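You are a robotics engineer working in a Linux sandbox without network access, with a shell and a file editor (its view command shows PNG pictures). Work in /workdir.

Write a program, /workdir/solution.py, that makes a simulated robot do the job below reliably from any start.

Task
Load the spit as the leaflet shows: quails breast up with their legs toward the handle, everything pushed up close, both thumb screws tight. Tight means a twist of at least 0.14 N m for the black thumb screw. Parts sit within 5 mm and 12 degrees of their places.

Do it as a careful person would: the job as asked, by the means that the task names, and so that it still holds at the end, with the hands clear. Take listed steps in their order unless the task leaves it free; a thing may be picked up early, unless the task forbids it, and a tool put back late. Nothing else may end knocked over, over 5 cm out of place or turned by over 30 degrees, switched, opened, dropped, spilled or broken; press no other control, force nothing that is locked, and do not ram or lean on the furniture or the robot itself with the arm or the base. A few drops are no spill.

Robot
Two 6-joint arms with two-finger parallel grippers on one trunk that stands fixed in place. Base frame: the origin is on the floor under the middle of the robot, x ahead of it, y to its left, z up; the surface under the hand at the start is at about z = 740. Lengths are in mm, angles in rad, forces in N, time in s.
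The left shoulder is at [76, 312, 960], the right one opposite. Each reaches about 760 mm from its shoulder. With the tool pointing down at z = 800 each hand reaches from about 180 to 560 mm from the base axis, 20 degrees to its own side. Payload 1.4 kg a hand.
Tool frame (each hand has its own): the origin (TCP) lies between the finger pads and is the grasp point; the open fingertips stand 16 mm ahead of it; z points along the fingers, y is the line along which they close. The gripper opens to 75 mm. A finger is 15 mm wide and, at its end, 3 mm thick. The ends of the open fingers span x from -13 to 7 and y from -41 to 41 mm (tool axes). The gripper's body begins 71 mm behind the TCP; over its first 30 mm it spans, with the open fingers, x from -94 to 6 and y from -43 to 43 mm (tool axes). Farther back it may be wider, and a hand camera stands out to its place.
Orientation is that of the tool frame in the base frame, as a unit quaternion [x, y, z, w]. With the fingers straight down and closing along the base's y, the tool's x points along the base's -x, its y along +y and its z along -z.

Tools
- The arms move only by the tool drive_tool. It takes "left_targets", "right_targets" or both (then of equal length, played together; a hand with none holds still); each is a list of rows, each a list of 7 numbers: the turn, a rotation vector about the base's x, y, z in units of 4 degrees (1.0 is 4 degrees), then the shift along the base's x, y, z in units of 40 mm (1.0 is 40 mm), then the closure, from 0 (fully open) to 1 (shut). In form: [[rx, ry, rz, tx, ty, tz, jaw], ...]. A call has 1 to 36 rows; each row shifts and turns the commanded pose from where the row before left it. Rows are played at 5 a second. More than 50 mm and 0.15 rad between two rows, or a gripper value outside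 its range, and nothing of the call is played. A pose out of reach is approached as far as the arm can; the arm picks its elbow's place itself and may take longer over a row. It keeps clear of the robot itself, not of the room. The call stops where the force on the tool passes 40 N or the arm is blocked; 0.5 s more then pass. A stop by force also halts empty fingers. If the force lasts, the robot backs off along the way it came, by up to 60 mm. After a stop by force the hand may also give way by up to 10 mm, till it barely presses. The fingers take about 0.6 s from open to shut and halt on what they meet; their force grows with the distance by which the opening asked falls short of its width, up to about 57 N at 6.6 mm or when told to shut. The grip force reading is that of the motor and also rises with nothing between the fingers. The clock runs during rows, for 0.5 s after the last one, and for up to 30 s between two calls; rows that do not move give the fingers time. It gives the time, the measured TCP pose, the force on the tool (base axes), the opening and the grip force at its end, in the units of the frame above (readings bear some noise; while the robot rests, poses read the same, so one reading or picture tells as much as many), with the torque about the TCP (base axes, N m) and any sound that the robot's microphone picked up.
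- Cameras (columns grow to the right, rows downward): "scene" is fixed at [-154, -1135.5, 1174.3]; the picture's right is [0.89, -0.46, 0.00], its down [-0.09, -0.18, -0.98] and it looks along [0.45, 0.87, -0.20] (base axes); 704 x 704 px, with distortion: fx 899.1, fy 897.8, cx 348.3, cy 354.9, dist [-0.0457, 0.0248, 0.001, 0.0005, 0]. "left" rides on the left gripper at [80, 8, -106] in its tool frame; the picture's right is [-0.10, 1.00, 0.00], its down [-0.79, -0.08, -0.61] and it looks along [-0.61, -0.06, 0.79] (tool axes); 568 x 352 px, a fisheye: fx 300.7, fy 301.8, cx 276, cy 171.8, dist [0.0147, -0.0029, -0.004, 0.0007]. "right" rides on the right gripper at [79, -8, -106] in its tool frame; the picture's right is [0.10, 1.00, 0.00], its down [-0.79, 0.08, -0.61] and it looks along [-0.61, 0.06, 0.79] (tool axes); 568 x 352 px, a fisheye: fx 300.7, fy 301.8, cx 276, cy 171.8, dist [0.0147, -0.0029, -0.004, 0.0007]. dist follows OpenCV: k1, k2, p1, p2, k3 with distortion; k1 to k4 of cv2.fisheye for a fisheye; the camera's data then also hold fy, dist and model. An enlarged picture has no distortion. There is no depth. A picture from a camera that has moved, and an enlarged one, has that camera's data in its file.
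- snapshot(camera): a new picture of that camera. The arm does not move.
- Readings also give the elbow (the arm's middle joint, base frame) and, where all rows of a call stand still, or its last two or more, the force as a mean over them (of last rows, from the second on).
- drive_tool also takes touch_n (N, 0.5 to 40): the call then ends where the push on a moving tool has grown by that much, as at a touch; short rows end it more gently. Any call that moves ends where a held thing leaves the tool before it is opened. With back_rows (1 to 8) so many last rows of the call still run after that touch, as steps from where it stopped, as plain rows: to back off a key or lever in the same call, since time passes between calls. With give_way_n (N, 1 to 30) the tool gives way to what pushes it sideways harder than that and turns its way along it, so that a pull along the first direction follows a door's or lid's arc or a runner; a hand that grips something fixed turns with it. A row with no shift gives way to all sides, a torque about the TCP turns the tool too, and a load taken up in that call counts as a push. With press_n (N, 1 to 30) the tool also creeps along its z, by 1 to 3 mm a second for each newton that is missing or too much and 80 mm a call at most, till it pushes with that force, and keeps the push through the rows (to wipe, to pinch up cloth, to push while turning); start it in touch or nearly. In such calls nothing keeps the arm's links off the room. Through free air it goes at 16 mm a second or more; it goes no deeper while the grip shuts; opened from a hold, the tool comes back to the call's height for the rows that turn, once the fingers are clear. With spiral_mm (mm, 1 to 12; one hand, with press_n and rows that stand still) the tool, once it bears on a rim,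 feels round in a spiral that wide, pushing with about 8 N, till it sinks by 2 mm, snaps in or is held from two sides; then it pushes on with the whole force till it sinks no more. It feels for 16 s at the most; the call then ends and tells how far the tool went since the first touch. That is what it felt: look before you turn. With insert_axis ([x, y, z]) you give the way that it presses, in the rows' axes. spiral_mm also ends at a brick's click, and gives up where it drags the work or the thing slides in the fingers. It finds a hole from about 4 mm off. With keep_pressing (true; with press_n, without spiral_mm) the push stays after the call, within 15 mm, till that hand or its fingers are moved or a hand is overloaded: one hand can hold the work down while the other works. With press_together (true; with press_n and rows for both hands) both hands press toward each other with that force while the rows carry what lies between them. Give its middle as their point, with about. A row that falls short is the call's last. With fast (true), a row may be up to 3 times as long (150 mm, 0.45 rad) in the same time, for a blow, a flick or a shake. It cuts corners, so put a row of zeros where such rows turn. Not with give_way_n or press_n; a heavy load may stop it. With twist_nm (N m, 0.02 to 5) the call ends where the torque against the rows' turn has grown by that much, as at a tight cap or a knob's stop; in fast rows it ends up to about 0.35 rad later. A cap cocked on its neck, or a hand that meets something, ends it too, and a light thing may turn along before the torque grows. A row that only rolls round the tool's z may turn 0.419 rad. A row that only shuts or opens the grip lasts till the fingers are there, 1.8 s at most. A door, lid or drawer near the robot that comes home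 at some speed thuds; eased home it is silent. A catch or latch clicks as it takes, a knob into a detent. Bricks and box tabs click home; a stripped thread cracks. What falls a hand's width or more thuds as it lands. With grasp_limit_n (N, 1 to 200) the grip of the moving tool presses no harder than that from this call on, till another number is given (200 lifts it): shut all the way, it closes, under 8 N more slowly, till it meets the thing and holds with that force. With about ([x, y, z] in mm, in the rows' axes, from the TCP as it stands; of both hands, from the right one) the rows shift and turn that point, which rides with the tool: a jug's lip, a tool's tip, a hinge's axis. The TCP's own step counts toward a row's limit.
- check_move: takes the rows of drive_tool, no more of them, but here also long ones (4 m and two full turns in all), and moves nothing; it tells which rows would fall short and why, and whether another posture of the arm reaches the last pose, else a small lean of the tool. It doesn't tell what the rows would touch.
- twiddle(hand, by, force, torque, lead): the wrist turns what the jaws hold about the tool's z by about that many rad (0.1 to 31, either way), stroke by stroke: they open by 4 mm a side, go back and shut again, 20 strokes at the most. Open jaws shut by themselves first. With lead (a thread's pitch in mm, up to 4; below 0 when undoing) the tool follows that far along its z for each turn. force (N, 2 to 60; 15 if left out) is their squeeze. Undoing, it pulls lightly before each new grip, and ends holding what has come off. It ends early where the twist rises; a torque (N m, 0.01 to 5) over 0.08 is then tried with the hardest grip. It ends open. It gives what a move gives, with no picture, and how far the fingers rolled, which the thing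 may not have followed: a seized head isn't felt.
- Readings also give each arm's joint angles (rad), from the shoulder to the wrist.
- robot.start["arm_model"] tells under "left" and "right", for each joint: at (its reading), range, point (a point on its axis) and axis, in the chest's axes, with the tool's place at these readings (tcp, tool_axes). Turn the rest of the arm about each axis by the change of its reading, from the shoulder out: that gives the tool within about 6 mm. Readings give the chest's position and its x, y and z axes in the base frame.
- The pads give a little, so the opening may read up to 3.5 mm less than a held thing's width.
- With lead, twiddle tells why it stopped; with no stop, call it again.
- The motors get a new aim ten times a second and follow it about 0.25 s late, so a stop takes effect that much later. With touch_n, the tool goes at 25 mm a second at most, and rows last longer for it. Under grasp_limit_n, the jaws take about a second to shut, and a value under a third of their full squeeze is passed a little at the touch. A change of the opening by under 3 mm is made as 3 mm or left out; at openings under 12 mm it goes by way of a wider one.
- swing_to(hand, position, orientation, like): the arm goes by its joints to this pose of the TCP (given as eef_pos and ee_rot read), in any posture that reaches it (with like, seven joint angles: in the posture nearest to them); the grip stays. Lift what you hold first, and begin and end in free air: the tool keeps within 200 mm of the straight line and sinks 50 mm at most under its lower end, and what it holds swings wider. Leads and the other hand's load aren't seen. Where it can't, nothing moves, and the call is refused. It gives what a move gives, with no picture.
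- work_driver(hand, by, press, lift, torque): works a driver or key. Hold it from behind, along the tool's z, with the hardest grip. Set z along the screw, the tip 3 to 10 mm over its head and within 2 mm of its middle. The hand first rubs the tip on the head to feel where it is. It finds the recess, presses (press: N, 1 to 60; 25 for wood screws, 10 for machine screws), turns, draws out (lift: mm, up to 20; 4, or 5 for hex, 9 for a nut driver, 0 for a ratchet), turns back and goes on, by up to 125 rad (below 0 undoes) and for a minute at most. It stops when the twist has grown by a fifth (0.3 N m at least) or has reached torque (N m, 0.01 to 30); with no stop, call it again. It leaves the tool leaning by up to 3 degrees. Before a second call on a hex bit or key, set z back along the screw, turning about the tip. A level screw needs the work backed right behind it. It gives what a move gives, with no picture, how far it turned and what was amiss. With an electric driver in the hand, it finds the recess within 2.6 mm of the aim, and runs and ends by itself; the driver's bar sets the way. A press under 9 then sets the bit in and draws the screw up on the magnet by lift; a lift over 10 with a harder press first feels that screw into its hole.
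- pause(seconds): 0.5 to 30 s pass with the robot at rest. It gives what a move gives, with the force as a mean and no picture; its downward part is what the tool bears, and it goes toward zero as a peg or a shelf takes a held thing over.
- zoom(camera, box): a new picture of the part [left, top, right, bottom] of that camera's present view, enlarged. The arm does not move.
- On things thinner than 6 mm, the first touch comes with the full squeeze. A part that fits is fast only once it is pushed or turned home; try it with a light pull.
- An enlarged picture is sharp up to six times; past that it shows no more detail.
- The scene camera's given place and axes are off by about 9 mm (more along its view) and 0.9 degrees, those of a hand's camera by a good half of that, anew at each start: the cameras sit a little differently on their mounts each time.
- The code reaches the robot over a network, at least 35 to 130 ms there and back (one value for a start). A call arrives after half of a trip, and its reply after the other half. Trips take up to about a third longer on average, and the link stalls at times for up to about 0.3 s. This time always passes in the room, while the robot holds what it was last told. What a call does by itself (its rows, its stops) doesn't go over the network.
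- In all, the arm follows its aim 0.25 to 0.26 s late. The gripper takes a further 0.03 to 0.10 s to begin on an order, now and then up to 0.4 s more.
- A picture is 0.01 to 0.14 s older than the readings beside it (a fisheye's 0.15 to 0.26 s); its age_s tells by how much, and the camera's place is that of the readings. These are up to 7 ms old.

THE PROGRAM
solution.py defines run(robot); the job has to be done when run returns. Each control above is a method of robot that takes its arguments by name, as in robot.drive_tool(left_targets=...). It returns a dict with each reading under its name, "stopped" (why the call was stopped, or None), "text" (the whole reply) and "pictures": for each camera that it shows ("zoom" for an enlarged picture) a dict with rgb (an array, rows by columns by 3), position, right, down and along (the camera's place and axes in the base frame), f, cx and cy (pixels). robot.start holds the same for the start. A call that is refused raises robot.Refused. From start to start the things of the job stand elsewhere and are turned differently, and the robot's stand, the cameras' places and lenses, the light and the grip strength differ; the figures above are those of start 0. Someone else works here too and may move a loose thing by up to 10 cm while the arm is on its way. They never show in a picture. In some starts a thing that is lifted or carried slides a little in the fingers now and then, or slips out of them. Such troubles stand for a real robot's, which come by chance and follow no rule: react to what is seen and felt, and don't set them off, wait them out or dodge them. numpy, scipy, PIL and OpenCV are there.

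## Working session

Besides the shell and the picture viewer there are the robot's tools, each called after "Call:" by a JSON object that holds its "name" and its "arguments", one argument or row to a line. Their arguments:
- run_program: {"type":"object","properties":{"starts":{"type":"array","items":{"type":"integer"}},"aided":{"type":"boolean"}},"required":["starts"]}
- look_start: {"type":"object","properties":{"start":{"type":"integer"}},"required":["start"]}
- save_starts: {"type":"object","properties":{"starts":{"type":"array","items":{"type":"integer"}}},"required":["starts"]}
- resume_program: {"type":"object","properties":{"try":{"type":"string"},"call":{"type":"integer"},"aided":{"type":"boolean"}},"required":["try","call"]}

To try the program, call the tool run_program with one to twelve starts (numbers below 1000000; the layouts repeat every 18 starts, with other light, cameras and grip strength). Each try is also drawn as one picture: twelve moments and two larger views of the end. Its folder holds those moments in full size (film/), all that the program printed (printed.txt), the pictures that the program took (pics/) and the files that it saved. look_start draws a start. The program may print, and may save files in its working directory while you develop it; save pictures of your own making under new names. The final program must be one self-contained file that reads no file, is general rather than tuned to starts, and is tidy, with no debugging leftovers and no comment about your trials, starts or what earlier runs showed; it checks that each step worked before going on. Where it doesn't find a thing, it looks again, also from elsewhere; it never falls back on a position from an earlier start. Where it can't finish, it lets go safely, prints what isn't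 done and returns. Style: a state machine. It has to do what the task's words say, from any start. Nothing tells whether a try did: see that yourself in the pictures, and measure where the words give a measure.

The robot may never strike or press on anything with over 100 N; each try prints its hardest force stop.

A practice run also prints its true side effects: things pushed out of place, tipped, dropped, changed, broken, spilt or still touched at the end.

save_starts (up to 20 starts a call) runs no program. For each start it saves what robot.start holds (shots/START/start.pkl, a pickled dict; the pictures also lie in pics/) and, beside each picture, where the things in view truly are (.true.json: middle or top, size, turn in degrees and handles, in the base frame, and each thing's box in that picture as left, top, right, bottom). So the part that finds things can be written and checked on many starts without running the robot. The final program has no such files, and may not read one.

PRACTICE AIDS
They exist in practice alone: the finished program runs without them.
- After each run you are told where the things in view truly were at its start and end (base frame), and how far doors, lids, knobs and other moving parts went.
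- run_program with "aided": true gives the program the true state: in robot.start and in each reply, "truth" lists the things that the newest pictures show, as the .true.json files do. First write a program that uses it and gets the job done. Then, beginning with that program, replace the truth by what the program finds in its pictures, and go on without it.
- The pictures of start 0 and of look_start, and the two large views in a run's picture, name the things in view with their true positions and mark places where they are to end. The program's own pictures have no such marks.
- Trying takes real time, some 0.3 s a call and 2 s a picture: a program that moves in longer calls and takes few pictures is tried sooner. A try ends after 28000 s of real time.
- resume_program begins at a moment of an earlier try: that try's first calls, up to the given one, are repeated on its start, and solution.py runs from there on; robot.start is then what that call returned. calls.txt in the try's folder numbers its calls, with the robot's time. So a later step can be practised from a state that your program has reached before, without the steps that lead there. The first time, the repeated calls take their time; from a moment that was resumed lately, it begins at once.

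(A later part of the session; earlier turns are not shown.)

```bash
cd /workdir; cat src/e_fit.py src/f_world.py src/g_parts.py
```

```text
# ---------------------------------------------------------------------------
# Fitting shapes to the edges in pictures
# ---------------------------------------------------------------------------
def sample(image, pixels):
    flat = np.asarray(pixels, np.float32).reshape(-1, pixels.shape[-2], 2)
    return cv2.remap(image, flat, None, cv2.INTER_LINEAR, borderMode=cv2.BORDER_REPLICATE).reshape(
        pixels.shape[:-1] + image.shape[2:])


def edges_in_view(shape, T, view):
    """The visible edge points: places, pixels and the edges' normals in the picture."""
    points, tangents = shape.outline(apply(inverse(T), view.eye))
    points = apply(T, points)
    pixels = view.project(points)
    along = view.project(points + 0.5 * tangents @ T[:3, :3].T) - pixels
    keep = view.shows(pixels, 4) & (norm(along) > 0.12 * view.scale(T[:3, 3]))
    for thing in view.screens:
        keep[keep] = ~thing.hides(points[keep], view.eye)
    return points[keep], pixels[keep], unit(along[keep])[:, ::-1] * [1, -1]


def edge_offsets(view, pixels, normals, span):
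    """For each pixel, how far along its normal the likeliest edge lies, and how clear that edge is."""
    blur = max(0.9, span / 7)
    steps = np.arange(-np.ceil(span / blur * 1.5), np.ceil(span / blur * 1.5) + 1) * blur / 1.5
    slopes = sample(view.slopes(blur), pixels[:, None] + steps[:, None] * normals[:, None]).reshape(
        len(pixels), len(steps), 2, 3)
    across = norm(np.einsum("nskc,nk->nsc", slopes, normals))
    aslant = norm(np.einsum("nskc,nk->nsc", slopes, normals[:, ::-1] * [1, -1]))
    strength = np.maximum(across - 1.5 * aslant, 0)
    before, here, after = across[:, :-2], across[:, 1:-1], across[:, 2:]
    clear = (strength ** 2 / (strength ** 2 + FAINT_EDGE ** 2))[:, 1:-1] * ((here > before) & (here >= after))
    best = (clear * (strength[:, 1:-1] + 1e-6) ** 0.25 * np.exp(-(steps[1:-1] / span) ** 2 * 1.5)).argmax(1)
    before, here, after, clear = (a[np.arange(len(best)), best] for a in (before, here, after, clear))
    finer = np.clip((after - before) / np.maximum(4 * here - 2 * before - 2 * after, 1e-9), -0.5, 0.5)
    return steps[best + 1] + finer * blur / 1.5, clear


FAINT_EDGE = 0.012


def fit(shape, T, views, spread, spans=(3, 2.5, 1.8, 1.2, 0.8), view_slack=0.9):
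    """Pose near T at which the shape's edges match the views, and the share of its edges that were found.

    spread is how far the pose may stray: turns about and shifts along the shape's axes."""
    first = T
    shifts = np.zeros((len(views), 2))
    found = 0.0
    for span in spans:
        size = 6 + shifts.size
        weights = np.r_[np.asarray(spread, float) ** -2, np.full(shifts.size, view_slack ** -2)]
        matrix = np.diag(weights)
        slope = -weights * np.r_[difference(inverse(first) @ T, np.eye(4)), shifts.ravel()]
        lines = []
        for i, view in enumerate(views):
            points, pixels, normals = edges_in_view(shape, T, view)
            if len(points) < 8:
                continue
            scale = view.scale(T[:3, 3])
            offsets, clear = edge_offsets(view, pixels + shifts[i] * scale, normals, max(span * scale, 2.0))
            moved = np.stack([((view.project(points + axis) - pixels) * normals).sum(1) for axis in T[:3, :3].T], 1)
            rows = np.zeros((len(points), size))
            rows[:, :3], rows[:, 3:6] = np.cross(apply(inverse(T), points), moved) / scale, moved / scale
            rows[:, 6 + 2 * i:8 + 2 * i] = normals
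            lines.append(np.c_[rows, offsets / scale, clear, np.full(len(points), max(0.35 * span, 0.8 / scale))])
        if not lines:
            return T, 0.0
        lines = np.concatenate(lines)
        rows, offsets, clear, noise = lines[:, :size], *lines[:, size:].T
        step = np.zeros(size)
        for _ in range(4):
            agree = clear / (1 + ((offsets - rows @ step) / noise) ** 2) ** 2
            weighted = rows.T * agree / (3 * noise) ** 2
            step = np.linalg.solve(matrix + weighted @ rows, slope + weighted @ offsets)
        T = T @ pose(turn(step[:3]), step[3:6])
        shifts += step[6:].reshape(-1, 2)
        found = np.mean(clear * (np.abs(offsets - rows @ step) < 1.5 * noise))
    return T, found


@functools.lru_cache(maxsize=14)
def edge_maps(view, shrink):
    """For eight edge directions, how near each pixel of the shrunk picture is to such an edge, less the clutter."""
    blind = view.blind[::shrink, ::shrink]
    slopes = view.slopes(0.9 * shrink)[::shrink, ::shrink].reshape(*blind.shape, 2, 3)
    channel = (slopes ** 2).sum(2).argmax(2)
    slope = np.take_along_axis(slopes, channel[..., None, None], 3)[..., 0]
    strength, angle = cv2.cartToPolar(slope[..., 0], slope[..., 1])
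    pixels = np.stack(np.meshgrid(*map(np.arange, blind.shape[::-1])), -1)
    way = np.dstack([np.cos(angle), np.sin(angle)])
    crest = (strength >= sample(strength, pixels + way)) & (strength >= sample(strength, pixels - way))
    faint = max(FAINT_EDGE * 1.3, 3.5 * float(np.median(strength)))
    clear = (crest & ~blind) * strength ** 2 / (strength ** 2 + faint ** 2)
    maps = []
    for k in range(8):
        near = clear * cv2.pow(np.cos(angle - k * np.pi / 8), 14)
        near = cv2.GaussianBlur(cv2.dilate(near, np.ones((3, 3), np.uint8)), (0, 0), 0.8)
        maps.append(np.pad(100 * (near - 0.7 * cv2.blur(near, (31, 31))), 1).round().astype(np.int8))
    return np.array(maps)


def grid(reach, step=2.0):
    """Shifts that fill a box with the given half sizes."""
    axes = [np.arange(-(r // step), r // step + 1) * step for r in reach]
    return np.stack(np.meshgrid(*axes), -1).reshape(-1, 3)


def match(shape, T, shifts, views):
    """How well the shape's edges match the views at T, for each of the shifts."""
    total, weight = np.zeros(len(shifts)), 1e-9
    for view in views:
        _, pixels, normals = edges_in_view(shape, T, view)
        if len(pixels) < 8:
            continue
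        every = len(pixels) // 90 + 1
        shrink = max(1, int(view.scale(T[:3, 3]) / 1.2))
        maps = edge_maps(view, shrink)
        moves = np.rint((view.project(T[:3, 3] + shifts) - view.project(T[:3, 3])) / shrink).clip(-999, 999).astype(int)
        _, first, back = np.unique(moves @ [1, 2048], return_index=True, return_inverse=True)
        spots, moves = np.rint(pixels[::every] / shrink).astype(np.int32) + 1, moves[first].astype(np.int32)
        bins = np.rint(np.arctan2(normals[::every, 1], normals[::every, 0]) * 8 / np.pi).astype(int) % 8
        _, height, width = maps.shape
        rows = (spots[:, 1:] + moves[:, 1]).clip(0, height - 1) + (bins[:, None] * height).astype(np.int32)
        scores = maps.take(rows * width + (spots[:, :1] + moves[:, 0]).clip(0, width - 1))
        total += scores.sum(0, dtype=np.int32)[back] * (0.01 * len(pixels) / len(spots))
        weight += len(pixels)
    return total / weight


def search(shape, guesses, shifts, views, spread, best_of=3, **options):
    """The best fit among the guesses, each tried with all the shifts."""
    tried = []
    for T in guesses:
        scores = match(shape, T, shifts, views) - 0.001 * norm(shifts)
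        tried.append((scores.max(), shifted(T, shifts[scores.argmax()])))
    tried.sort(key=lambda entry: -entry[0])
    return max((fit(shape, T, views, spread, **options) for _, T in tried[:best_of]), key=lambda result: result[1])

# ---------------------------------------------------------------------------
# The room as far as it is known, and moves that keep clear of it
# ---------------------------------------------------------------------------
class Thing:
    def __init__(self, name, shape, T):
        self.name, self.shape = name, shape
        self.put(T)

    def put(self, T):
        self.T = T
        corners = apply(T, self.shape.corners)
        self.low, self.high = corners.min(0), corners.max(0)

    @property
    def place(self):
        return self.T[:3, 3]

    def hides(self, points, eye, grow=-0.3):
        into = inverse(self.T)
        return self.shape.hides(apply(into, points), apply(into, eye), grow)

    def gap(self, other, enough):
        if (self.low > other.high + enough).any() or (other.low > self.high + enough).any():
            return enough
        T = inverse(self.T) @ other.T
        return min(self.shape.clearance(apply(T, other.shape.hull), enough),
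                   other.shape.clearance(apply(inverse(T), self.shape.hull), enough))


def hand_at(T, opening):
    return [Thing("finger", FINGERS[side], T @ pose(None, EY * side * opening / 2)) for side in (1, -1)] + [
        Thing("palm", PALM, T)]


PARKED = np.array([-0.95, -0.1, 1.85, 1.3, 1.57, -0.5])
READY = np.array([-0.1, -0.05, 1.75, 1.2, 1.57, 0.0])
ROOMY, TABLE = 14.0, 740.0


class World:
    def __init__(self):
        self.things = [Thing("robot", ROBOT_BASE, np.eye(4))]

    def named(self, *names):
        return [thing for thing in self.things if thing.name in names]

    def gap(self, pieces, skip=(), enough=ROOMY):
        """The least distance from the pieces to the things that are not skipped."""
        least = enough
        for thing in self.things:
            if thing not in skip:
                for piece in pieces:
                    least = min(least, piece.gap(thing, max(least, 0.0)))
        return least

    def arm_gap(self, arm, q, enough=ROOMY):
        """The room round a hand and its load; height above the table counts for less, as things may be moved on it."""
        T = arm.tool_at(q)
        pieces = hand_at(T, arm.width)
        if arm.held:
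            pieces.append(Thing(arm.held.name, arm.held.shape, T @ inverse(arm.grasp)))
        return self.gap(pieces, (arm.held,), min(enough, 0.35 * (min(piece.low[2] for piece in pieces) - TABLE)))

    def route(self, arm, goal):
        """Joint postures that lead to the goal with room to spare."""
        ends = [arm.q, goal]
        stops = ends + [READY]
        for q in ends:
            T = arm.tool_at(q)
            inward = unit((shoulder(arm.side) - T[:3, 3]) * [1, 1, 0])
            for shift in (-50 * T[:3, 2], 50 * EZ + 15 * inward, 120 * EZ + 50 * inward, 30 * EZ + 90 * inward):
                stops.append(arm.reach(shifted(T, shift)))
        stops = [q for q in stops if q is not None]
        room = [min(ROOMY, self.arm_gap(arm, q)) for q in stops]
        usable = [k for k in range(2, len(stops)) if room[k] > min(room[:2]) - 1]

        def length(a, b):
            return norm((stops[a] - stops[b]) * [500, 500, 400, 250, 200, 110])

        @functools.cache
        def clear(a, b):
            way = length(a, b)
            for share in np.linspace(0, 1, int(way / 22) + 3)[1:-1]:
                needed = min(ROOMY, room[a] + 0.08 * way * share, room[b] + 0.08 * way * (1 - share)) - 1
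                if self.arm_gap(arm, stops[a] + (stops[b] - stops[a]) * share) < needed:
                    return False
            return True

        ways = [(0, *via, 1) for count in range(4) for via in itertools.permutations(usable, count)]
        for way in sorted(ways, key=lambda way: sum(60 + length(a, b) for a, b in zip(way, way[1:]))):
            if all(clear(a, b) for a, b in zip(way, way[1:])):
                return [stops[k] for k in way]
        raise Trouble("no clear way for the %s arm" % arm.name)

    def travel(self, arm, goal):
        for _ in range(3):
            stops = self.route(arm, goal)
            arm.follow([q for a, b in zip(stops, stops[1:]) for q in arm.joint_path(b, start=a)])
            if arm.in_step:
                return
            arm.regain_aim()
        raise Trouble("the %s arm does not get to where it is sent" % arm.name)

    def hidden(self, point, eye, target):
        near = point + 22 * unit(eye - point)
        return any(thing.hides(near[None], eye, 3)[0] for thing in self.things if thing not in target)

    def screen(self, views, point, radius, target=()):
        """Tells the views which things may hide part of what lies round a point."""
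        for view in views:
            line = np.linspace(point, view.eye, 12)
            view.screens = [thing for thing in self.things if thing not in target and
                            ((line > thing.low - radius) & (line < thing.high + radius)).all(1).any()]
        return views

    def viewpoint(self, arm, point, target=(), unlike=(), distance=190.0, wish=None):
        """A posture in which the hand's camera sees a point: about along wish, or else not along the lines in unlike."""
        options = []
        for roll, tilt, toward in itertools.product(np.arange(-2.4, 2.5, 0.4), (0.0, 0.3, 0.6, 0.9), np.arange(8) * np.pi / 4):
            R = turn(tilt * np.array([np.cos(toward), np.sin(toward), 0])) @ turn(roll * EZ) @ np.diag([-1.0, 1, -1])
            line = R @ arm.mount[:3, :3] @ unit([0, -0.27, 1])
            if wish is None:
                cost = 6 * max([line @ other - 0.7 for other in unlike] + [0]) + 4 * max(line[2] + 0.75, 0)
            else:
                cost = 3 * norm(line - wish)
            for far in (1.0, 1.35, 1.8) if cost < 2.5 and (tilt or not toward) else ():
                eye = point - line * distance * far
                q = arm.reach(pose(R, eye - R @ arm.mount[:3, 3]), 0.1)
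                if q is not None:
                    options.append((cost + 0.25 * norm(q - arm.q) + 1.2 * far, q, eye))
        for _, q, eye in sorted(options, key=lambda option: option[0]):
            if self.arm_gap(arm, q, 20) >= 20 and not self.hidden(point, eye, target):
                return q
        raise Trouble("the %s hand finds no place to look from" % arm.name)


# ---------------------------------------------------------------------------
# The parts and the ways to hold them
# ---------------------------------------------------------------------------
Grip = collections.namedtuple("Grip", "T width cost spare", defaults=(18.0,))
Grip.__doc__ = """T: the tool's pose in the part's frame; spare: how much wider than the part the fingers open."""
Hold = collections.namedtuple("Hold", "middle axis round width cost")
Hold.__doc__ = """A place to grip: the fingers close along the axis, or across it where the place is round."""
Kind = collections.namedtuple("Kind", "shape rests half squeeze sure alike holds mounts")
Kind.__doc__ = """rests: its poses on a table, the usual one first; half: half its length on the rod; sure: the share
of its edges that tells it is there; alike: turns that leave it the same; mounts: grips for putting it on the spit."""
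UNTURNED, HALF_TURN = np.eye(4), pose(turn(np.pi * EZ))
QUARTER_ROLLS = [pose(turn(k * np.pi / 2 * EX)) for k in range(4)]
SCREW_REACH, BOSS_TOP, APPROACH = 34.0, 21.0, 30.0


def grip(closing, approach, depth, width, cost=0.0, through=(0, 0, 0)):
    """The fingertips end depth mm past the point through."""
    R = axes_from(closing, approach)
    return Grip(pose(R, through + (depth - 16) * R[:, 2]), width, cost)


def corner_grips(width):
    """The fingers close along the rod, above it and on the robot's side of it, clear of the rod and the tines."""
    found = []
    for tilt in (0.3, 0.42, 0.54, 0.66, 0.76, 0.9, 1.05):
        approach = np.array([0, np.sin(tilt), -np.cos(tilt)])
        depth = max(5.2 * (np.sin(tilt) + np.cos(tilt)) + 0.5, 10.5 * np.sin(tilt) + 2.3)
        found.append(grip(-EX, approach, -depth, width, abs(tilt - 0.5), 2 * np.cross(-EX, approach)))
    return found


def side_grips(width, depth, rolls, through, spare=18.0):
    """The fingers close across the rod; way -1 has the camera on the stand's side."""
    return [grip(turn(roll * EX) @ EY * -way, turn(roll * EX) @ turn(lean * EY) @ -EZ, depth, width,
                 min(roll, 0.8) + abs(lean) + 0.1 * way, through)._replace(spare=spare)
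            for way in (1, -1) for roll in rolls for lean in (0.0, 0.3, -0.3, 0.6)]


def fingertips(name):
    """Shut fingers that push on the back of a part with their tips."""
    options = []
    for option in corner_grips(0):
        T = backed(shifted(option.T, (kind_of(name).half + 3.2) * EX), -9 if name == "handle" else 0)
        options.append(option._replace(T=turned(T, -0.22 * T[:3, 0], apply(T, (0, 0, 16))), spare=0))
    return options


def knob_grip(tilt):
    """In the screw's frame: the fingers hold the knob and lean by tilt from the screw's axis."""
    return grip(-EY, np.cos(tilt) * EX - np.sin(tilt) * EZ, 5, 24.5, 0.5 * tilt)


def standing(knob, azimuth):
    """Pose of an upright screw whose knob grips point toward the azimuth."""
    back = -np.array([np.cos(azimuth), np.sin(azimuth), 0.0])
    return pose(np.c_[-EZ, np.cross(back, -EZ), back], knob)


def tine_holds(*places):
    return [Hold((x, y, 0), EX, True, 3, 2.0) for x in places for y in (-10.5, 10.5)]


def resting(height, vector=(0, 0, 0)):
    return pose(turn(vector), height * EZ)


@functools.cache
def kind_of(name):
    middle, flips, square_turn = (0, 0, 0), (UNTURNED, HALF_TURN), np.pi / 2
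    if name == "bearing":
        return Kind(BEARING, [resting(15), resting(12, square_turn * EY)], 12, 30, 0.45,
                    [a @ b for a in QUARTER_ROLLS for b in flips],
                    [Hold(middle, EX, False, 24, 0), Hold(middle, EX, True, 30, 0.3)], corner_grips(24))
    if name == "end fork":
        return Kind(END_FORK, [resting(11), resting(14, square_turn * EX), resting(14, -square_turn * EX),
                               resting(11, -square_turn * EY), pose(turn(0.42 * EY) @ turn(np.pi * EX), 22 * EZ)],
                    11, 40, 0.45, [UNTURNED],
                    [Hold(middle, EY, False, 28, 0), Hold(middle, EX, False, 22, 0.2), Hold((0, 0, 17), EZ, True, 14, 0.8),
                     Hold((21, 0, 0), EY, False, 24, 1.2)] + tine_holds(26, 36), corner_grips(22))
    if name == "double fork":
        return Kind(DOUBLE_FORK, [resting(11), resting(14, square_turn * EX)], 7, 40, 0.45,
                    [a @ b for a in QUARTER_ROLLS[::2] for b in flips],
                    [Hold(middle, EY, False, 28, 0), Hold(middle, EX, False, 14, 0.2)] +
                    [Hold((x, 0, 0), EY, False, 24, 1.2) for x in (-19, 19)] + tine_holds(-32, -22, 22, 32),
                    corner_grips(14))
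    if name == "handle":
        return Kind(HANDLE, [resting(13.3), resting(13.3, np.pi / 4 * EX)], 50, 50, 0.35, QUARTER_ROLLS,
                    [Hold((x, 0, 0), EX, True, 27, abs(x) / 35) for x in (0, -20, 20, -38, 38)],
                    side_grips(27, 7, (0.0, np.pi / 4, square_turn), (8, 0, 0)))
    if name == "quail":
        return Kind(QUAIL, [resting(21.5), resting(27, square_turn * EX), resting(27, -square_turn * EX),
                            resting(31, np.pi * EX)], 47, 16, 0.38, [UNTURNED],
                    [Hold((-6, 0, 1), EY, False, 54, 0), Hold((-6, 0, 5), EX, True, 54, 1.0)],
                    side_grips(56, 13, (0.0, 0.2, 0.35), (-4, 0, 4)) + side_grips(56, 7, (0.42,), (-4, 0, 5), 14) +
                    side_grips(56, 13, (0.55, 0.7, 0.85), (4, 0, 4)))
    return Kind(SCREW, [resting(12.3), resting(13.8, 0.35 * EY), resting(34, square_turn * EY),
                        resting(7, -square_turn * EY)], 0, 40, 0.45, [pose(turn(k * np.pi / 6 * EX)) for k in range(12)],
                [Hold(middle, EX, True, 24.5, 0), Hold(middle, EX, False, 14, 0.8), Hold((18, 0, 0), EX, True, 11, 0.8)],
                [knob_grip(tilt) for tilt in (0.3, 0.55, 0.8, 0.95, 1.1)])


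def usual_rests(name):
    return kind_of(name).rests[:2 if name == "handle" else 1]


def view_size(thing):
    return 45 + (thing.shape.high - thing.shape.low).max()


def lying(name):
    """How far a part on the table may stray from a guess of its pose."""
    roll = {"screw": 0.01, "bearing": 0.2, "handle": 0.2}.get(name, 0.03)
    return roll, 0.1 if name == "screw" else 0.03, 0.1, 5, 5, 5


def locate(name, guesses, shifts, views, spread):
    """The pose of a part near one of the guesses, and the share of its edges that were found."""
    spans = (5, 4, 3, 2.5, 2, 1.5, 1.2) if name == "quail" else (3, 2.5, 1.8, 1.2, 0.8)
    return search(kind_of(name).shape, guesses, shifts, views, spread, spans=spans,
                  view_slack=0.9 if len(views) > 1 else 0.05)


def fit_at_spot(name, spot, views, toppled):
    """Share of edges found and pose of the best fit of a part near a spot; if toppled, it may lie any way up."""
    kind, fits = kind_of(name), []
    for rests in (kind.rests[:1], kind.rests[1:] if toppled else []):
        if rests and not any(found > kind.sure + 0.2 for _, found in fits):
            guesses = [pose(turn(yaw * EZ), spot) @ rest for rest in rests for yaw in np.arange(24) * np.pi / 12]
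            fits.append(locate(name, guesses, grid([18 if name in ("screw", "bearing") else 30] * 2 + [10]), views, lying(name)))
            fits.append(locate(name, swung(fits[-1][0], EZ, np.arange(-3, 4) * 0.05), grid([8, 8, 4]), views, lying(name)))
    return max(fits, key=lambda result: result[1])[::-1]


def settled(name, T):
    """The pose in which a part comes to rest on the table when it is let go at T."""
    kind = kind_of(name)
    rest = max((rest @ alike for rest in kind.rests for alike in kind.alike), key=lambda rest: rest[2, :3] @ T[2, :3])
    R = T[:3, :3] @ rest[:3, :3].T
    return pose(turn(np.arctan2(R[1, 0] - R[0, 1], R[0, 0] + R[1, 1]) * EZ), np.r_[T[:2, 3], TABLE]) @ rest


def swung(T, axis, angles, about=None):
    return [turned(T, angle * axis, T[:3, 3] if about is None else about) for angle in angles]


def backed(T, distance):
    return shifted(T, -distance * T[:3, 2])
```

```bash
cd /workdir; cat src/h_plans.py src/i_hands.py
```

```text
# ---------------------------------------------------------------------------
# Choosing grips
# ---------------------------------------------------------------------------
Mount = collections.namedtuple("Mount", "arm grip flip")
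Mount.__doc__ = """A grip in the part's frame with which an arm can put it on the spit, turned by flip."""
Take = collections.namedtuple("Take", "cost arm grip")
Take.__doc__ = """A grip for moving a part on the table."""


def grip_cost(world, arm, T, option, skip):
    """How awkward a grip on a thing at T is; infinite if it cannot be done."""
    tool = T @ option.T
    q = arm.reach(tool, 0.08)
    if q is None or tool[2, 2] > -0.33 or arm.reach(backed(tool, APPROACH), 0.08) is None:
        return np.inf
    opening = min(option.width + option.spare, FULL_OPENING)
    pieces = hand_at(tool, opening)
    low = min(piece.low[2] for piece in pieces) - TABLE
    gap = world.gap(pieces + hand_at(tool, option.width)[:2] + hand_at(tool, 0)[:1], skip, 10.0) if low > 1.8 else low
    for distance in (APPROACH, APPROACH / 2):
        gap = world.gap(hand_at(backed(tool, distance), opening), skip, gap) if gap > 2.0 else gap
    if gap <= 2.0:
        return np.inf
    return (option.cost + 0.15 * norm(q - READY) + 0.2 * (10 - gap) + 0.1 * max(6 - low, 0)
            + 1.5 * max(0.9 - q[2] + ELBOW_BEND, 0))


def best_mount(world, thing, T, mounts):
    """The cheapest of the mounts by which the thing can be taken at T, after its cost."""
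    options = [(grip_cost(world, mount.arm, T, mount.grip, (thing,)), mount) for mount in mounts]
    return min(options, key=lambda option: option[0], default=(np.inf, None))


def fitted_grip(thing, hold, R, cost, spare=11.0):
    """The deepest grip with the tool's axes R whose pads both bear on the hold, or None."""
    middle = apply(thing.T, hold.middle)
    x, y, z = ((apply(thing.T, thing.shape.points) - middle) @ R).T
    own = np.abs(y) < hold.width / 2 + 8
    for depth in (9, 6.5, 4, 2, 0, -2, -4, -6)[2 * (thing.name == "handle"):]:
        back, thick = (np.interp(depth - z, (0, 27, 49, 60), values) for values in ((-7, -34, -67, -96), (3, 8, 15, 21)))
        swept = (z < depth + 1.5) & (x < 6.5) & (x > back - 2)
        borne = y[own & (z < depth - 2.5) & (x < 3.5) & (x > back + 1)]
        if not len(borne) or min(borne.max(), -borne.min()) < (0.46 * hold.width - 0.4 if hold.round else 0.4 * hold.width):
            return None
        width, centre = np.ptp(y[swept & own]), (y[swept & own].max() + y[swept & own].min()) / 2
        tool = pose(R, middle + R @ (-2, centre, depth - 16))
        if width + spare < FULL_OPENING and (np.abs(y - centre) - thick > (width + spare) / 2 + 2)[swept & ~own].all() \
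                and min(piece.low[2] for piece in hand_at(tool, width + spare)) > TABLE + 2.5:
            return Grip(inverse(thing.T) @ tool, width, cost + 0.06 * max(4 - depth, 0), spare)
    return None


def downward_directions():
    for tilt in np.arange(8) * 0.17:
        count = max(1, int(np.sin(tilt) * 30))
        for azimuth in np.arange(count) * 2 * np.pi / count:
            yield np.array([np.sin(tilt) * np.cos(azimuth), np.sin(tilt) * np.sin(azimuth), -np.cos(tilt)])


def ways_to_take(world, arms, thing):
    """Yields grips for moving a part, good ones first, with which it can be laid down in its usual way."""
    kind, options, spins = kind_of(thing.name), [], np.arange(24)[:, None] * np.pi / 12
    ups = np.array([thing.T[:3, :3] @ (rest @ alike)[2, :3] for rest in usual_rests(thing.name) for alike in kind.alike])
    for hold, z in itertools.product(kind.holds, downward_directions()):
        axis = thing.T[:3, :3] @ hold.axis
        tilt = np.arccos(min(-z[2], (-ups @ z).max(), 1))
        across = unit(np.cross(z, axis + 1e-3 * EY))
        closings = across * np.cos(spins) + np.cross(z, across) * np.sin(spins)
        askew = (np.arcsin if hold.round else np.arccos)(np.minimum(np.abs(closings @ axis), 1))
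        costs = hold.cost + 2.5 * askew + 0.5 * np.abs(closings[:, 2]) + 0.3 * tilt + 0.5 * tilt ** 2
        usable = (askew < (0.45 if hold.round or thing.name == "quail" else 0.8)) & (tilt < 1.22)
        options += [(cost, hold, y, z) for cost, y in zip(costs[usable], closings[usable])]
    for cost, hold, y, z in sorted(options, key=lambda option: option[0]):
        R = axes_from(y, z)
        able = [arm for arm in arms if arm.reach(pose(R, apply(thing.T, hold.middle) - 16 * z), 0.06) is not None]
        option = fitted_grip(thing, hold, R, cost) if able else None
        for arm in able if option else ():
            total = grip_cost(world, arm, thing.T, option, (thing,))
            if np.isfinite(total):
                yield Take(total, arm, option)


def free_places(world, thing, near):
    """Yields poses in which a part lies free on the table, the nearest to a point first."""
    kind = kind_of(thing.name)
    for x, y in sorted(itertools.product(range(260, 631, 35), range(-515, 516, 35)), key=lambda spot: norm(spot - near[:2])):
        for yaw in np.arange(12) * np.pi / 6 if cv2.pointPolygonTest(world.border, (x, y), True) > 55 else ():
            places = [pose(turn(yaw * EZ), (x, y, TABLE)) @ rest for rest in usual_rests(thing.name)]
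            if world.gap([Thing("", kind.shape, places[0])], (thing,), 20.0) >= 20:
                yield from places


def ways_to_lay(name, T):
    """Poses at which to let go of a part, so that it comes to lie at T. The handle may tip over an edge on to it."""
    lays = [T @ alike for alike in kind_of(name).alike]
    return lays + [shifted(lay @ pose(turn(roll * EX)), 4.5 * EZ) for lay in lays for roll in (-0.2, 0.2) if name == "handle"]


def plan_transfer(world, later, takes, thing, mounts):
    """One of the takes and a free place on the table at which the thing can be had by one of the mounts.

    later is the world as it will be by then."""
    best = (np.inf, None, None)
    handy = np.array([400, 150 * np.mean([mount.arm.side for mount in mounts])])
    for count, T in enumerate(free_places(later, thing, handy)):
        if best[0] < min(take.cost + take.grip.cost for take in takes) + 2 + 0.004 * count:
            break
        cost = min(best_mount(later, thing, T, mounts)[0], 8.0)
        for take, lay in itertools.product(takes, ways_to_lay(thing.name, T)):
            if cost + take.cost + take.grip.cost < best[0]:
                total = cost + take.cost + grip_cost(world, take.arm, lay, take.grip, (thing,)) + 0.3 * (lay - T)[2, 3]
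                best = min(best, (total, take, lay), key=lambda entry: entry[0])
    if best[1] is None:
        raise Trouble("there is no place to lay the %s" % thing.name)
    return best[1:]


# ---------------------------------------------------------------------------
# Handling parts
# ---------------------------------------------------------------------------
class Hands:
    """Taking, checking and putting down parts. upset: the kinds of part that may lie any way up."""

    def __init__(self, robot):
        self.arms = [Arm(robot, "left", 1), Arm(robot, "right", -1)]
        self.world = World()
        self.upset = {"screw"}

    def use(self, arm, opening=None):
        """Gets the other arm out of the way and sets the fingers."""
        for other in self.arms:
            if other is not arm and norm(other.q - PARKED) > 0.2:
                self.world.travel(other, PARKED)
        if opening is not None and abs(opening - arm.opening) > 1:
            arm.set_fingers(opening, grasp_limit_n=20)

    def nearest_arm(self, point):
        return self.arms[0 if point[1] > 0 else 1]

    def go(self, arm, tool):
        q = arm.reach(tool, 0.04)
        if q is None:
            raise Trouble("the %s arm does not reach where it has to go" % arm.name)
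        self.world.travel(arm, q)

    def close_views(self, point, size, count, target=(), arm=None, wishes=None):
        """Enlarged views of a point from several sides."""
        arm, views = arm or self.nearest_arm(point), []
        self.use(arm, FULL_OPENING)
        for wish in wishes or [None] * count:
            lines = [unit(point - view.eye) for view in views]
            self.world.travel(arm, self.world.viewpoint(arm, point, target, lines, wish=wish))
            views.append(arm.zoom(point, size))
        return views

    def views_of(self, thing, count):
        views = self.close_views(thing.place, view_size(thing), count, [thing])
        return self.world.screen(views, thing.place, view_size(thing) / 2, [thing])

    def observe(self, thing, count=2):
        """Measures a part that lies on the table."""
        views = self.views_of(thing, count)
        T, found = locate(thing.name, swung(thing.T, EZ, (0, -0.12, 0.12, -0.25, 0.25)), grid([12, 12, 6]), views,
                          lying(thing.name))
        if found < kind_of(thing.name).sure + 0.1:
            found, T = max((found, T), fit_at_spot(thing.name, np.r_[thing.place[:2], TABLE], views, True),
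                           key=lambda result: result[0])
        if found < kind_of(thing.name).sure:
            raise Missing("the %s is not where it was" % thing.name)
        thing.put(T)

    def take(self, arm, thing, option, look=True):
        """Shuts the fingers on a part, after a last look at it from close by."""
        kind, T = kind_of(thing.name), thing.T
        self.use(arm, min(option.width + option.spare, FULL_OPENING))
        self.go(arm, backed(T @ option.T, APPROACH))
        if look:
            views = self.world.screen([arm.zoom(thing.place, view_size(thing))], thing.place, 50, [thing])
            T, found = locate(thing.name, swung(T, EZ, (0, -0.08, 0.08)), grid([6, 6, 0], 1.0), views,
                              (0.02, 0.01, 0.05, 1.5, 1.5, 1))
            if found < 0.85 * kind.sure:
                raise Missing("the %s is not where it was" % thing.name)
        goal = T @ option.T
        arm.glide(backed(goal, 12))
        arm.settle(backed(goal, 12), 1.8, 2, [goal[:3, 2]])
        arm.glide(goal, 5)
        arm.settle(goal, 1.2, 3)
        grasp = inverse(T) @ arm.tool
        arm.set_fingers(0, grasp_limit_n=kind.squeeze)
        if abs(arm.width + 1 - option.width) > 2 + 0.14 * option.width:
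            raise Missing("the fingers did not get hold of the %s" % thing.name)
        arm.held, arm.grasp, arm.held_width, arm.unladen_lag = thing, grasp, arm.width, arm.lag.copy()

    def lift(self, arm, thing, option):
        """Takes a part and raises it, or draws it out where there is no room above."""
        self.take(arm, thing, option)
        back = -APPROACH * arm.tool[:3, 2]
        arm.withdraw(max((24 * EZ, 14 * EZ + back / 2, back), key=lambda shift: min(
            self.world.gap(hand_at(shifted(arm.tool, share * shift), arm.width), (thing,), 4.0) for share in (0.5, 1))))

    def check_hold(self, arm, may_pivot=True):
        """Measures how the held part sits in the fingers; returns the view."""
        thing, kind = arm.held, kind_of(arm.held.name)
        place = arm.held_pose[:3, 3]
        views = self.world.screen([arm.zoom(place, view_size(thing) + 25)], place, 50, [thing, *self.world.named("rod")])
        tool, soft = arm.tool, thing.name == "quail"
        tips = apply(tool, (0, 0, 8))
        guesses = swung(arm.held_pose, tool[:3, 2], (0, -0.1, 0.1, -0.2, 0.2) if soft else (0,), tips)
        spread = (0.03, 0.04, 0.06, 2, 2, 1.5) if soft else (0.05, 0.05, 0.05, 1.5, 1.5, 1.5)
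        T, found = locate(thing.name, guesses, grid([4, 6, 0] if soft else [2, 0, 2], 1.0) @ tool[:3, :3].T, views, spread)
        if found < kind.sure + 0.1:
            axis, angles = (tool[:3, 1], np.arange(-4, 5) * 0.1) if may_pivot else (T[:3, 0], np.arange(-2, 3) * 0.15)
            guesses = [T for guess in guesses for T in swung(guess, axis, angles, tips)]
            wider = locate(thing.name, guesses, grid([9, 3, 6], 1.5) @ tool[:3, :3].T, views, spread)
            T, found = wider if wider[1] > found + 0.06 else (T, found)
        if found < 0.6 * kind.sure:
            raise Trouble("the %s does not sit in the fingers as it should" % thing.name)
        arm.grasp = inverse(T) @ tool
        return views[0]

    def let_go(self, arm, spare):
        """Opens the fingers, at first only so far that the part settles between them, and draws the hand back."""
        thing, width = arm.held, arm.width
        arm.relax()
        thing.put(arm.held_pose)
        arm.held, arm.lag = None, arm.unladen_lag
        if spare > 10:
            arm.set_fingers(width + 4.5)
        arm.set_fingers(min(width + spare, FULL_OPENING))
        arm.withdraw(-35 * arm.tool[:3, 2])

    def put_down(self, arm, T):
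        self.go(arm, shifted(T @ arm.grasp, 22 * EZ))
        start = shifted(T @ arm.grasp, 7 * EZ)
        arm.glide(start)
        arm.settle(start, 2.0, 1)
        arm.slide(start, -EZ, 9, 1.0, 5)
        thing = arm.held
        self.let_go(arm, 10)
        thing.put(settled(thing.name, thing.T))
```

```bash
cd /workdir; cat src/j_scan.py
```

```text
# ---------------------------------------------------------------------------
# Finding things: a map of the table made from many wide views
# ---------------------------------------------------------------------------
class Map:
    """The table from above. tint: brightness, red against green and green against blue, all against the table's."""
    STEP, CORNER, SIZE = 2.0, np.array([180.0, -720.0]), (350, 720)

    def __init__(self, views, border=None):
        self.views = views
        self.places = self.CORNER + self.STEP * np.stack(np.indices(self.SIZE), -1)
        points = np.dstack([self.places, np.full(self.SIZE, TABLE + 8)])
        layers = np.full((*self.SIZE, 4, len(views)), 255, np.uint8)
        for k, view in enumerate(views):
            near = norm(points - view.eye) < 600
            pixels = np.full((*self.SIZE, 2), -1.0)
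            pixels[near] = view.project(points[near])
            edges = norm(view.slopes(1.0))
            edges = cv2.GaussianBlur(np.clip(edges - 2.5 * np.median(edges), 0, 0.08), (0, 0), 2.5)
            shown = view.shows(pixels)
            layers[shown, :, k] = sample(np.dstack([view.rgb, 2500 * edges]), pixels)[shown].round()
        layers.sort(kind="stable")
        count = (layers[..., 3:, :] < 255).sum(-1, keepdims=True)
        known = count[..., 0, 0] >= 2
        middle = np.take_along_axis(layers, np.maximum(count - 1, 0) // 2, -1)[..., 0].astype(np.float32)
        colour = np.log(middle[..., :3] + 25)
        central = known & (np.abs(self.places - (480, 0)) < (120, 500)).all(-1)
        colour -= np.median(colour[central if border is None else known], axis=0)
        self.tint = colour @ np.array([[1 / 3, 1, 0], [1 / 3, -1, 1], [1 / 3, 0, -1]]) * known[..., None]
        self.edges = np.minimum(middle[..., 3] / 100, 1) * known
        self.border = self.table_border(known) if border is None else border
        self.open = self.footprint([self.border[:, 0]], 12)
        self.edges *= cv2.erode(self.open, np.ones((25, 25), np.uint8), borderValue=0)

    def table_border(self, known):
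        plain = known & (self.edges < 0.2) & (self.tint[..., 1:].sum(-1) < 0.27) & (self.tint[..., 0] > -0.55)
        labels = cv2.connectedComponents(cv2.erode(plain.astype(np.uint8), np.ones((7, 7), np.uint8)))[1]
        return cv2.convexHull(self.places[labels == np.bincount(labels[labels > 0]).argmax()].astype(np.float32))

    def footprint(self, outlines, grow=0.0, corner=CORNER, size=SIZE, filled=True):
        mask = np.zeros(size, np.uint8)
        for outline in outlines:
            hull = cv2.convexHull(np.rint((outline[:, 1::-1] - corner[::-1]) / self.STEP).astype(np.int32))
            cv2.fillConvexPoly(mask, hull, int(filled))
            cv2.polylines(mask, [hull], True, 1, 1 + int(2 * grow / self.STEP))
        return mask.astype(np.float32)

    def likeness(self, tint, spread):
        """Where the map has about a tint, near edges."""
        return np.exp(-0.5 * norm((self.tint - tint) / spread) ** 2) * np.minimum(8 * cv2.blur(self.edges, (21, 21)), 1)

    def strike_out(self, thing):
        """Takes a thing out of the search; of one that parts may lie on, only its edge."""
        if thing.name == "leaflet":
            self.open *= 1 - self.footprint([apply(thing.T, [(-210, 0, 0), (210, 0, 0), (290, 400, 0), (-290, 400, 0)])], 10)
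        elif thing.name in ("stand", "holder", "tray"):
            self.edges *= 1 - self.footprint([apply(thing.T, thing.shape.pieces[0])], 9, filled=False)
        elif thing.low[2] < TABLE + 25:
            self.open *= 1 - self.footprint([apply(thing.T, piece) for piece in thing.shape.pieces], 8)

    def spots(self, score, pieces, yaws, contrast=1.0, least=0.1, apart=30):
        """Yields level poses at which the pieces cover much of a score and their surroundings little, best first."""
        half = int((max(norm(piece[:, :2]).max() for piece in pieces) + 14) / self.STEP)
        window = np.full(2, -half * self.STEP), (2 * half + 1,) * 2
        best, which = np.zeros(self.SIZE, np.float32), np.zeros(self.SIZE)
        for yaw in yaws:
            inner, outer = (self.footprint([piece @ turn(yaw * EZ).T for piece in pieces], grow, *window) for grow in (0, 12))
            kernel = inner / inner.sum() - contrast * (outer - inner) / (outer - inner).sum()
            response = cv2.filter2D(score.astype(np.float32), -1, kernel, borderType=cv2.BORDER_CONSTANT)
            best, which = np.maximum(best, response), np.where(response > best, yaw, which)
        while (best * self.open).max() > least:
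            peak = np.unravel_index((best * self.open).argmax(), self.SIZE)
            best[norm(self.places - self.places[peak]) < apart] = 0
            yield pose(turn(which[peak] * EZ), np.r_[self.places[peak], TABLE])

    def spots_of(self, name):
        """Yields the likely places of a part that has a colour of its own; without a name, of anything with edges."""
        if name in ("quail", "handle"):
            return self.spots(self.likeness(*TINTS[name]), kind_of(name).shape.pieces, HALF_CIRCLE[::5], 0.7, 0.12, 40)
        score, contrast = (self.likeness(*TINTS[name]), 0.7) if name else (self.edges * self.open, 0.4)
        return self.spots(score, upright(lathe([(0, 12)])), [0.0], contrast, 0.12, 22)

    def views_at(self, point, count):
        """The nearest views that show a point."""
        return sorted((view for view in self.views if view.shows(view.project(point[None]), 12)[0]),
                      key=lambda view: norm(view.eye - point))[:count]


TINTS = {"stand": ((-0.69, -0.21, 0.02), (0.25, 0.08, 0.08)), "holder": ((0, -0.43, -0.25), (0.3, 0.15, 0.12)),
         "bearing": ((-0.3, 0.16, 0.56), (0.35, 0.12, 0.2)), "handle": ((-0.34, 0.26, 0.21), (0.25, 0.09, 0.09)),
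         "quail": ((0.1, 0.1, 0.035), (0.2, 0.035, 0.04)), "screw": ((-0.9, 0, 0), (0.35, 0.09, 0.09))}
HALF_CIRCLE = np.arange(60) * np.pi / 60
TO_THE_RIGHT = np.arange(-12, 13) * 0.04 - np.pi / 2


def find_stand(chart):
    for spot in chart.spots(chart.likeness(*TINTS["stand"]), STAND.pieces[:1], TO_THE_RIGHT[9:16]):
        T, found = search(STAND, swung(shifted(spot, ROD_HEIGHT * EZ), EZ, np.arange(-3, 4) * 0.04), grid([30, 14, 16]),
                          chart.views_at(spot[:3, 3], 10), (0.02, 0.02, 0.05, 8, 8, 8), spans=(5, 4, 3, 2))
        if found > 0.35:
            return T
    raise Missing("the stand is not seen")


def find_furniture(chart, rod):
    """The leaflet, the holder and the tray, as far as they are in view."""
    brightness = cv2.blur(chart.tint[..., 0], (5, 15))
    brightening = np.clip((np.roll(brightness, -11, 0) - np.roll(brightness, 11, 0)) / 0.25, 0, 1) * chart.edges
    things = []
    for name, shape, height, score, pieces, yaws in (
            ("leaflet", LEAFLET, 0, brightening * (chart.places[..., 0] > rod.place[0] - 40),
             [block((-210, -1, 0), (210, 1, 0)).reshape(-1, 3)], TO_THE_RIGHT),
            ("holder", HOLDER, 9, chart.likeness(*TINTS["holder"]), HOLDER.pieces, HALF_CIRCLE),
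            ("tray", TRAY, 7, chart.edges, TRAY.pieces[1:], HALF_CIRCLE)):
        for spot in itertools.islice(chart.spots(score * chart.open, pieces, yaws, 0.2, 0.5), 1):
            T, _ = search(shape, swung(shifted(spot, height * EZ), EZ, (0, -0.025, 0.025)), grid([12, 12, 0]),
                          chart.views_at(spot[:3, 3], 14), (0.005, 0.005, 0.04, 8, 8, 1.5), 1, spans=(5, 4, 3, 2))
            things.append(Thing(name, shape, T))
            chart.strike_out(things[-1])
    return things


def levelling(points):
    """The move of the frame that brings points, which lie on the table, to the table's height."""
    middle = np.mean(points, 0)
    rows, heights = np.c_[np.ones(len(points)), (points - middle)[:, :2]], points[:, 2] - TABLE
    plane = np.array([np.median(heights), 0, 0])
    for scale in (6, 3, 2, 2):
        weighted = rows.T / (1 + ((heights - rows @ plane) / scale) ** 2) ** 2
        plane = np.linalg.solve(weighted @ rows + np.diag([0, 1, 1]) / 0.012 ** 2, weighted @ heights)
    return shifted(turned(np.eye(4), np.array([-plane[2], plane[1], 0]), middle), -plane[0] * EZ)


PARTS = collections.Counter({"quail": 3, "handle": 1, "bearing": 1, "screw": 2, "end fork": 2, "double fork": 2})


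class Finder(Hands):
    """Finding the spit and its parts."""

    def __init__(self, robot):
        super().__init__(robot)
        self.rod, self.length = None, ROD_LENGTH

    def move_frame(self, move, views=()):
        for view in views:
            view.T = move @ view.T
        for thing in self.world.things[1:]:
            thing.put(move @ thing.T)
        for arm in self.arms:
            arm.base = move @ arm.base

    def look_round(self):
        """Calibrates the arms and finds the stand; returns the views."""
        self.world, self.rod = World(), None
        shots = survey(self.arms)
        calibrate(self.arms, shots)
        views = [shot[3] for shot in shots]
        T = find_stand(Map(views))
        self.rod = Thing("rod", ROD, T)
        self.world.things += [Thing("stand", STAND, T), self.rod]
        self.move_frame(levelling(apply(T, [-ROD_HEIGHT * EZ])), views)
        return views

    def level(self):
        """Sets the frame level with the table that the parts lie on."""
        feet = [thing.place - (kind_of(thing.name).rests[0][2, 3] + 4 * (thing.name == "quail")) * EZ
                for thing in self.world.named(*PARTS)]
        self.move_frame(levelling(np.array(feet + [self.rod.place - ROD_HEIGHT * EZ])))

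    def look_again(self):
        """Looks over the whole table for the parts that are not where they were thought to be."""
        for arm in self.arms:
            self.use(arm, FULL_OPENING)
        for arm in self.arms:
            self.world.travel(arm, SURVEY_JOINTS[0])
        self.take_stock(self.chart_table([shot[3] for shot in survey(self.arms)]))

    def look_near(self, place):
        """Looks round a place for the parts that are not where they were thought to be."""
        arm, point, views = self.nearest_arm(place), np.r_[place[:2], TABLE + 15], []
        self.use(arm, FULL_OPENING)
        for _ in range(5):
            self.world.travel(arm, self.world.viewpoint(arm, point, (), [unit(point - view.eye) for view in views], 240))
            views.append(arm.snapshot())
        chart = self.chart(views, self.world.border)
        chart.open *= norm(chart.places - place[:2]) < 170
        self.take_stock(chart, trusting=True)

    def chart(self, views, border=None):
        tall = [thing for thing in self.world.things[1:] if thing.high[2] > TABLE + 75 and thing.name != "leaflet"]
        for view in views:
            view.cover(tall, TABLE + 25)
        return Map(views, border)

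    def chart_table(self, views):
        """Maps the whole table and places the furniture on it."""
        chart, world = self.chart(views), self.world
        world.border = chart.border
        world.things = [thing for thing in world.things if thing.name not in ("leaflet", "holder", "tray")]
        world.things += find_furniture(chart, self.rod)
        return chart

    def take_stock(self, chart, trusting=False):
        """Forgets the parts that have gone from their places, and finds those that are lacking.

        If trusting, a clear fit to the map's views will do; else each find is checked from close by."""
        world, doubtful = self.world, []
        for thing in self.on_table():
            near = world.screen(chart.views_at(thing.place, 7), thing.place, 50, [thing])
            if len(near) > 3 and locate(thing.name, [thing.T], grid([4, 4, 0]), near, lying(thing.name))[1] < 0.28:
                world.things.remove(thing)
        for thing in world.things[1:]:
            chart.strike_out(thing)
        for name in ("quail", "handle", "bearing", "screw", None):
            for spot in itertools.islice(chart.spots_of(name), PARTS[name] + 2 if name else 12):
                names = [lacking for lacking in self.lacking() if name in (lacking, None)]
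                near = chart.views_at(spot[:3, 3], 7)
                if names and len(near) > 2:
                    found, lead, thing = self.identify(spot[:3, 3], names, near)
                    if found > 0.45:
                        chart.strike_out(thing)
                    if trusting and found > 0.48 + 0.06 * (thing.name == "screw") and lead > 0.08:
                        world.things.append(thing)
                    else:
                        doubtful.append((found + 0.1 * bool(name), thing.place if found > 0.4 else spot[:3, 3]))
        tried = []
        for _, place in sorted(doubtful, key=lambda entry: -entry[0]):
            place = np.r_[place[:2], TABLE]
            known = tried + [thing.place for thing in self.on_table()]
            if self.lacking() and len(tried) < 3 + 2 * len(self.lacking()) + len(known) * trusting and \
                    all(norm((place - other)[:2]) > 24 for other in known):
                tried.append(place)
                found, _, thing = self.identify(place, self.lacking(), self.close_views(place + 16 * EZ, 150, 3))
                if found > kind_of(thing.name).sure:
                    world.things.append(thing)

    def on_table(self):
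        return [thing for thing in self.world.named(*PARTS) if thing.low[2] < TABLE + 25]

    def lacking(self):
        return list(PARTS - collections.Counter(thing.name for thing in self.world.things))

    def identify(self, spot, names, views):
        """The named part that fits best near a spot, after the share of its edges found and its lead over the others."""
        fits = []
        for name in names:
            found, T = fit_at_spot(name, spot, self.world.screen(views, spot, 70), name in self.upset)
            thing = Thing(name, kind_of(name).shape, T)
            fits.append((found * (self.world.gap([thing], enough=1.0) > -8), thing))
        fits.sort(key=lambda entry: -entry[0])
        return fits[0][0], fits[0][0] - (fits[1][0] if fits[1:] else 0), fits[0][1]

    def measure_rod(self):
        stand, = self.world.named("stand")
        ends = []
        for arm, shape, s, size, reach in ((self.arms[0], COLLAR, 0, 110, [8, 8, 6]),
                                           (self.arms[1], ROD_END, ROD_LENGTH, 130, [26, 14, 8])):
            guess = self.rod.T @ pose(None, s * EX)
            views = self.close_views(apply(guess, (-15 if s else 10, 0, 0)), size, 3, [self.rod], arm)
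            T, found = search(shape, [guess], grid(reach), views, (0.02, 0.01, 0.03, 8, 8, 8))
            if found < 0.35:
                raise Trouble("the rod is not seen clearly")
            ends.append(T[:3, 3])
        along = unit(ends[1] - ends[0])
        self.length = norm(ends[1] - ends[0])
        self.rod.put(pose(axes_from(np.cross(EZ, along), np.cross(along, np.cross(EZ, along))), ends[0]))
        stand.put(self.rod.T)
```

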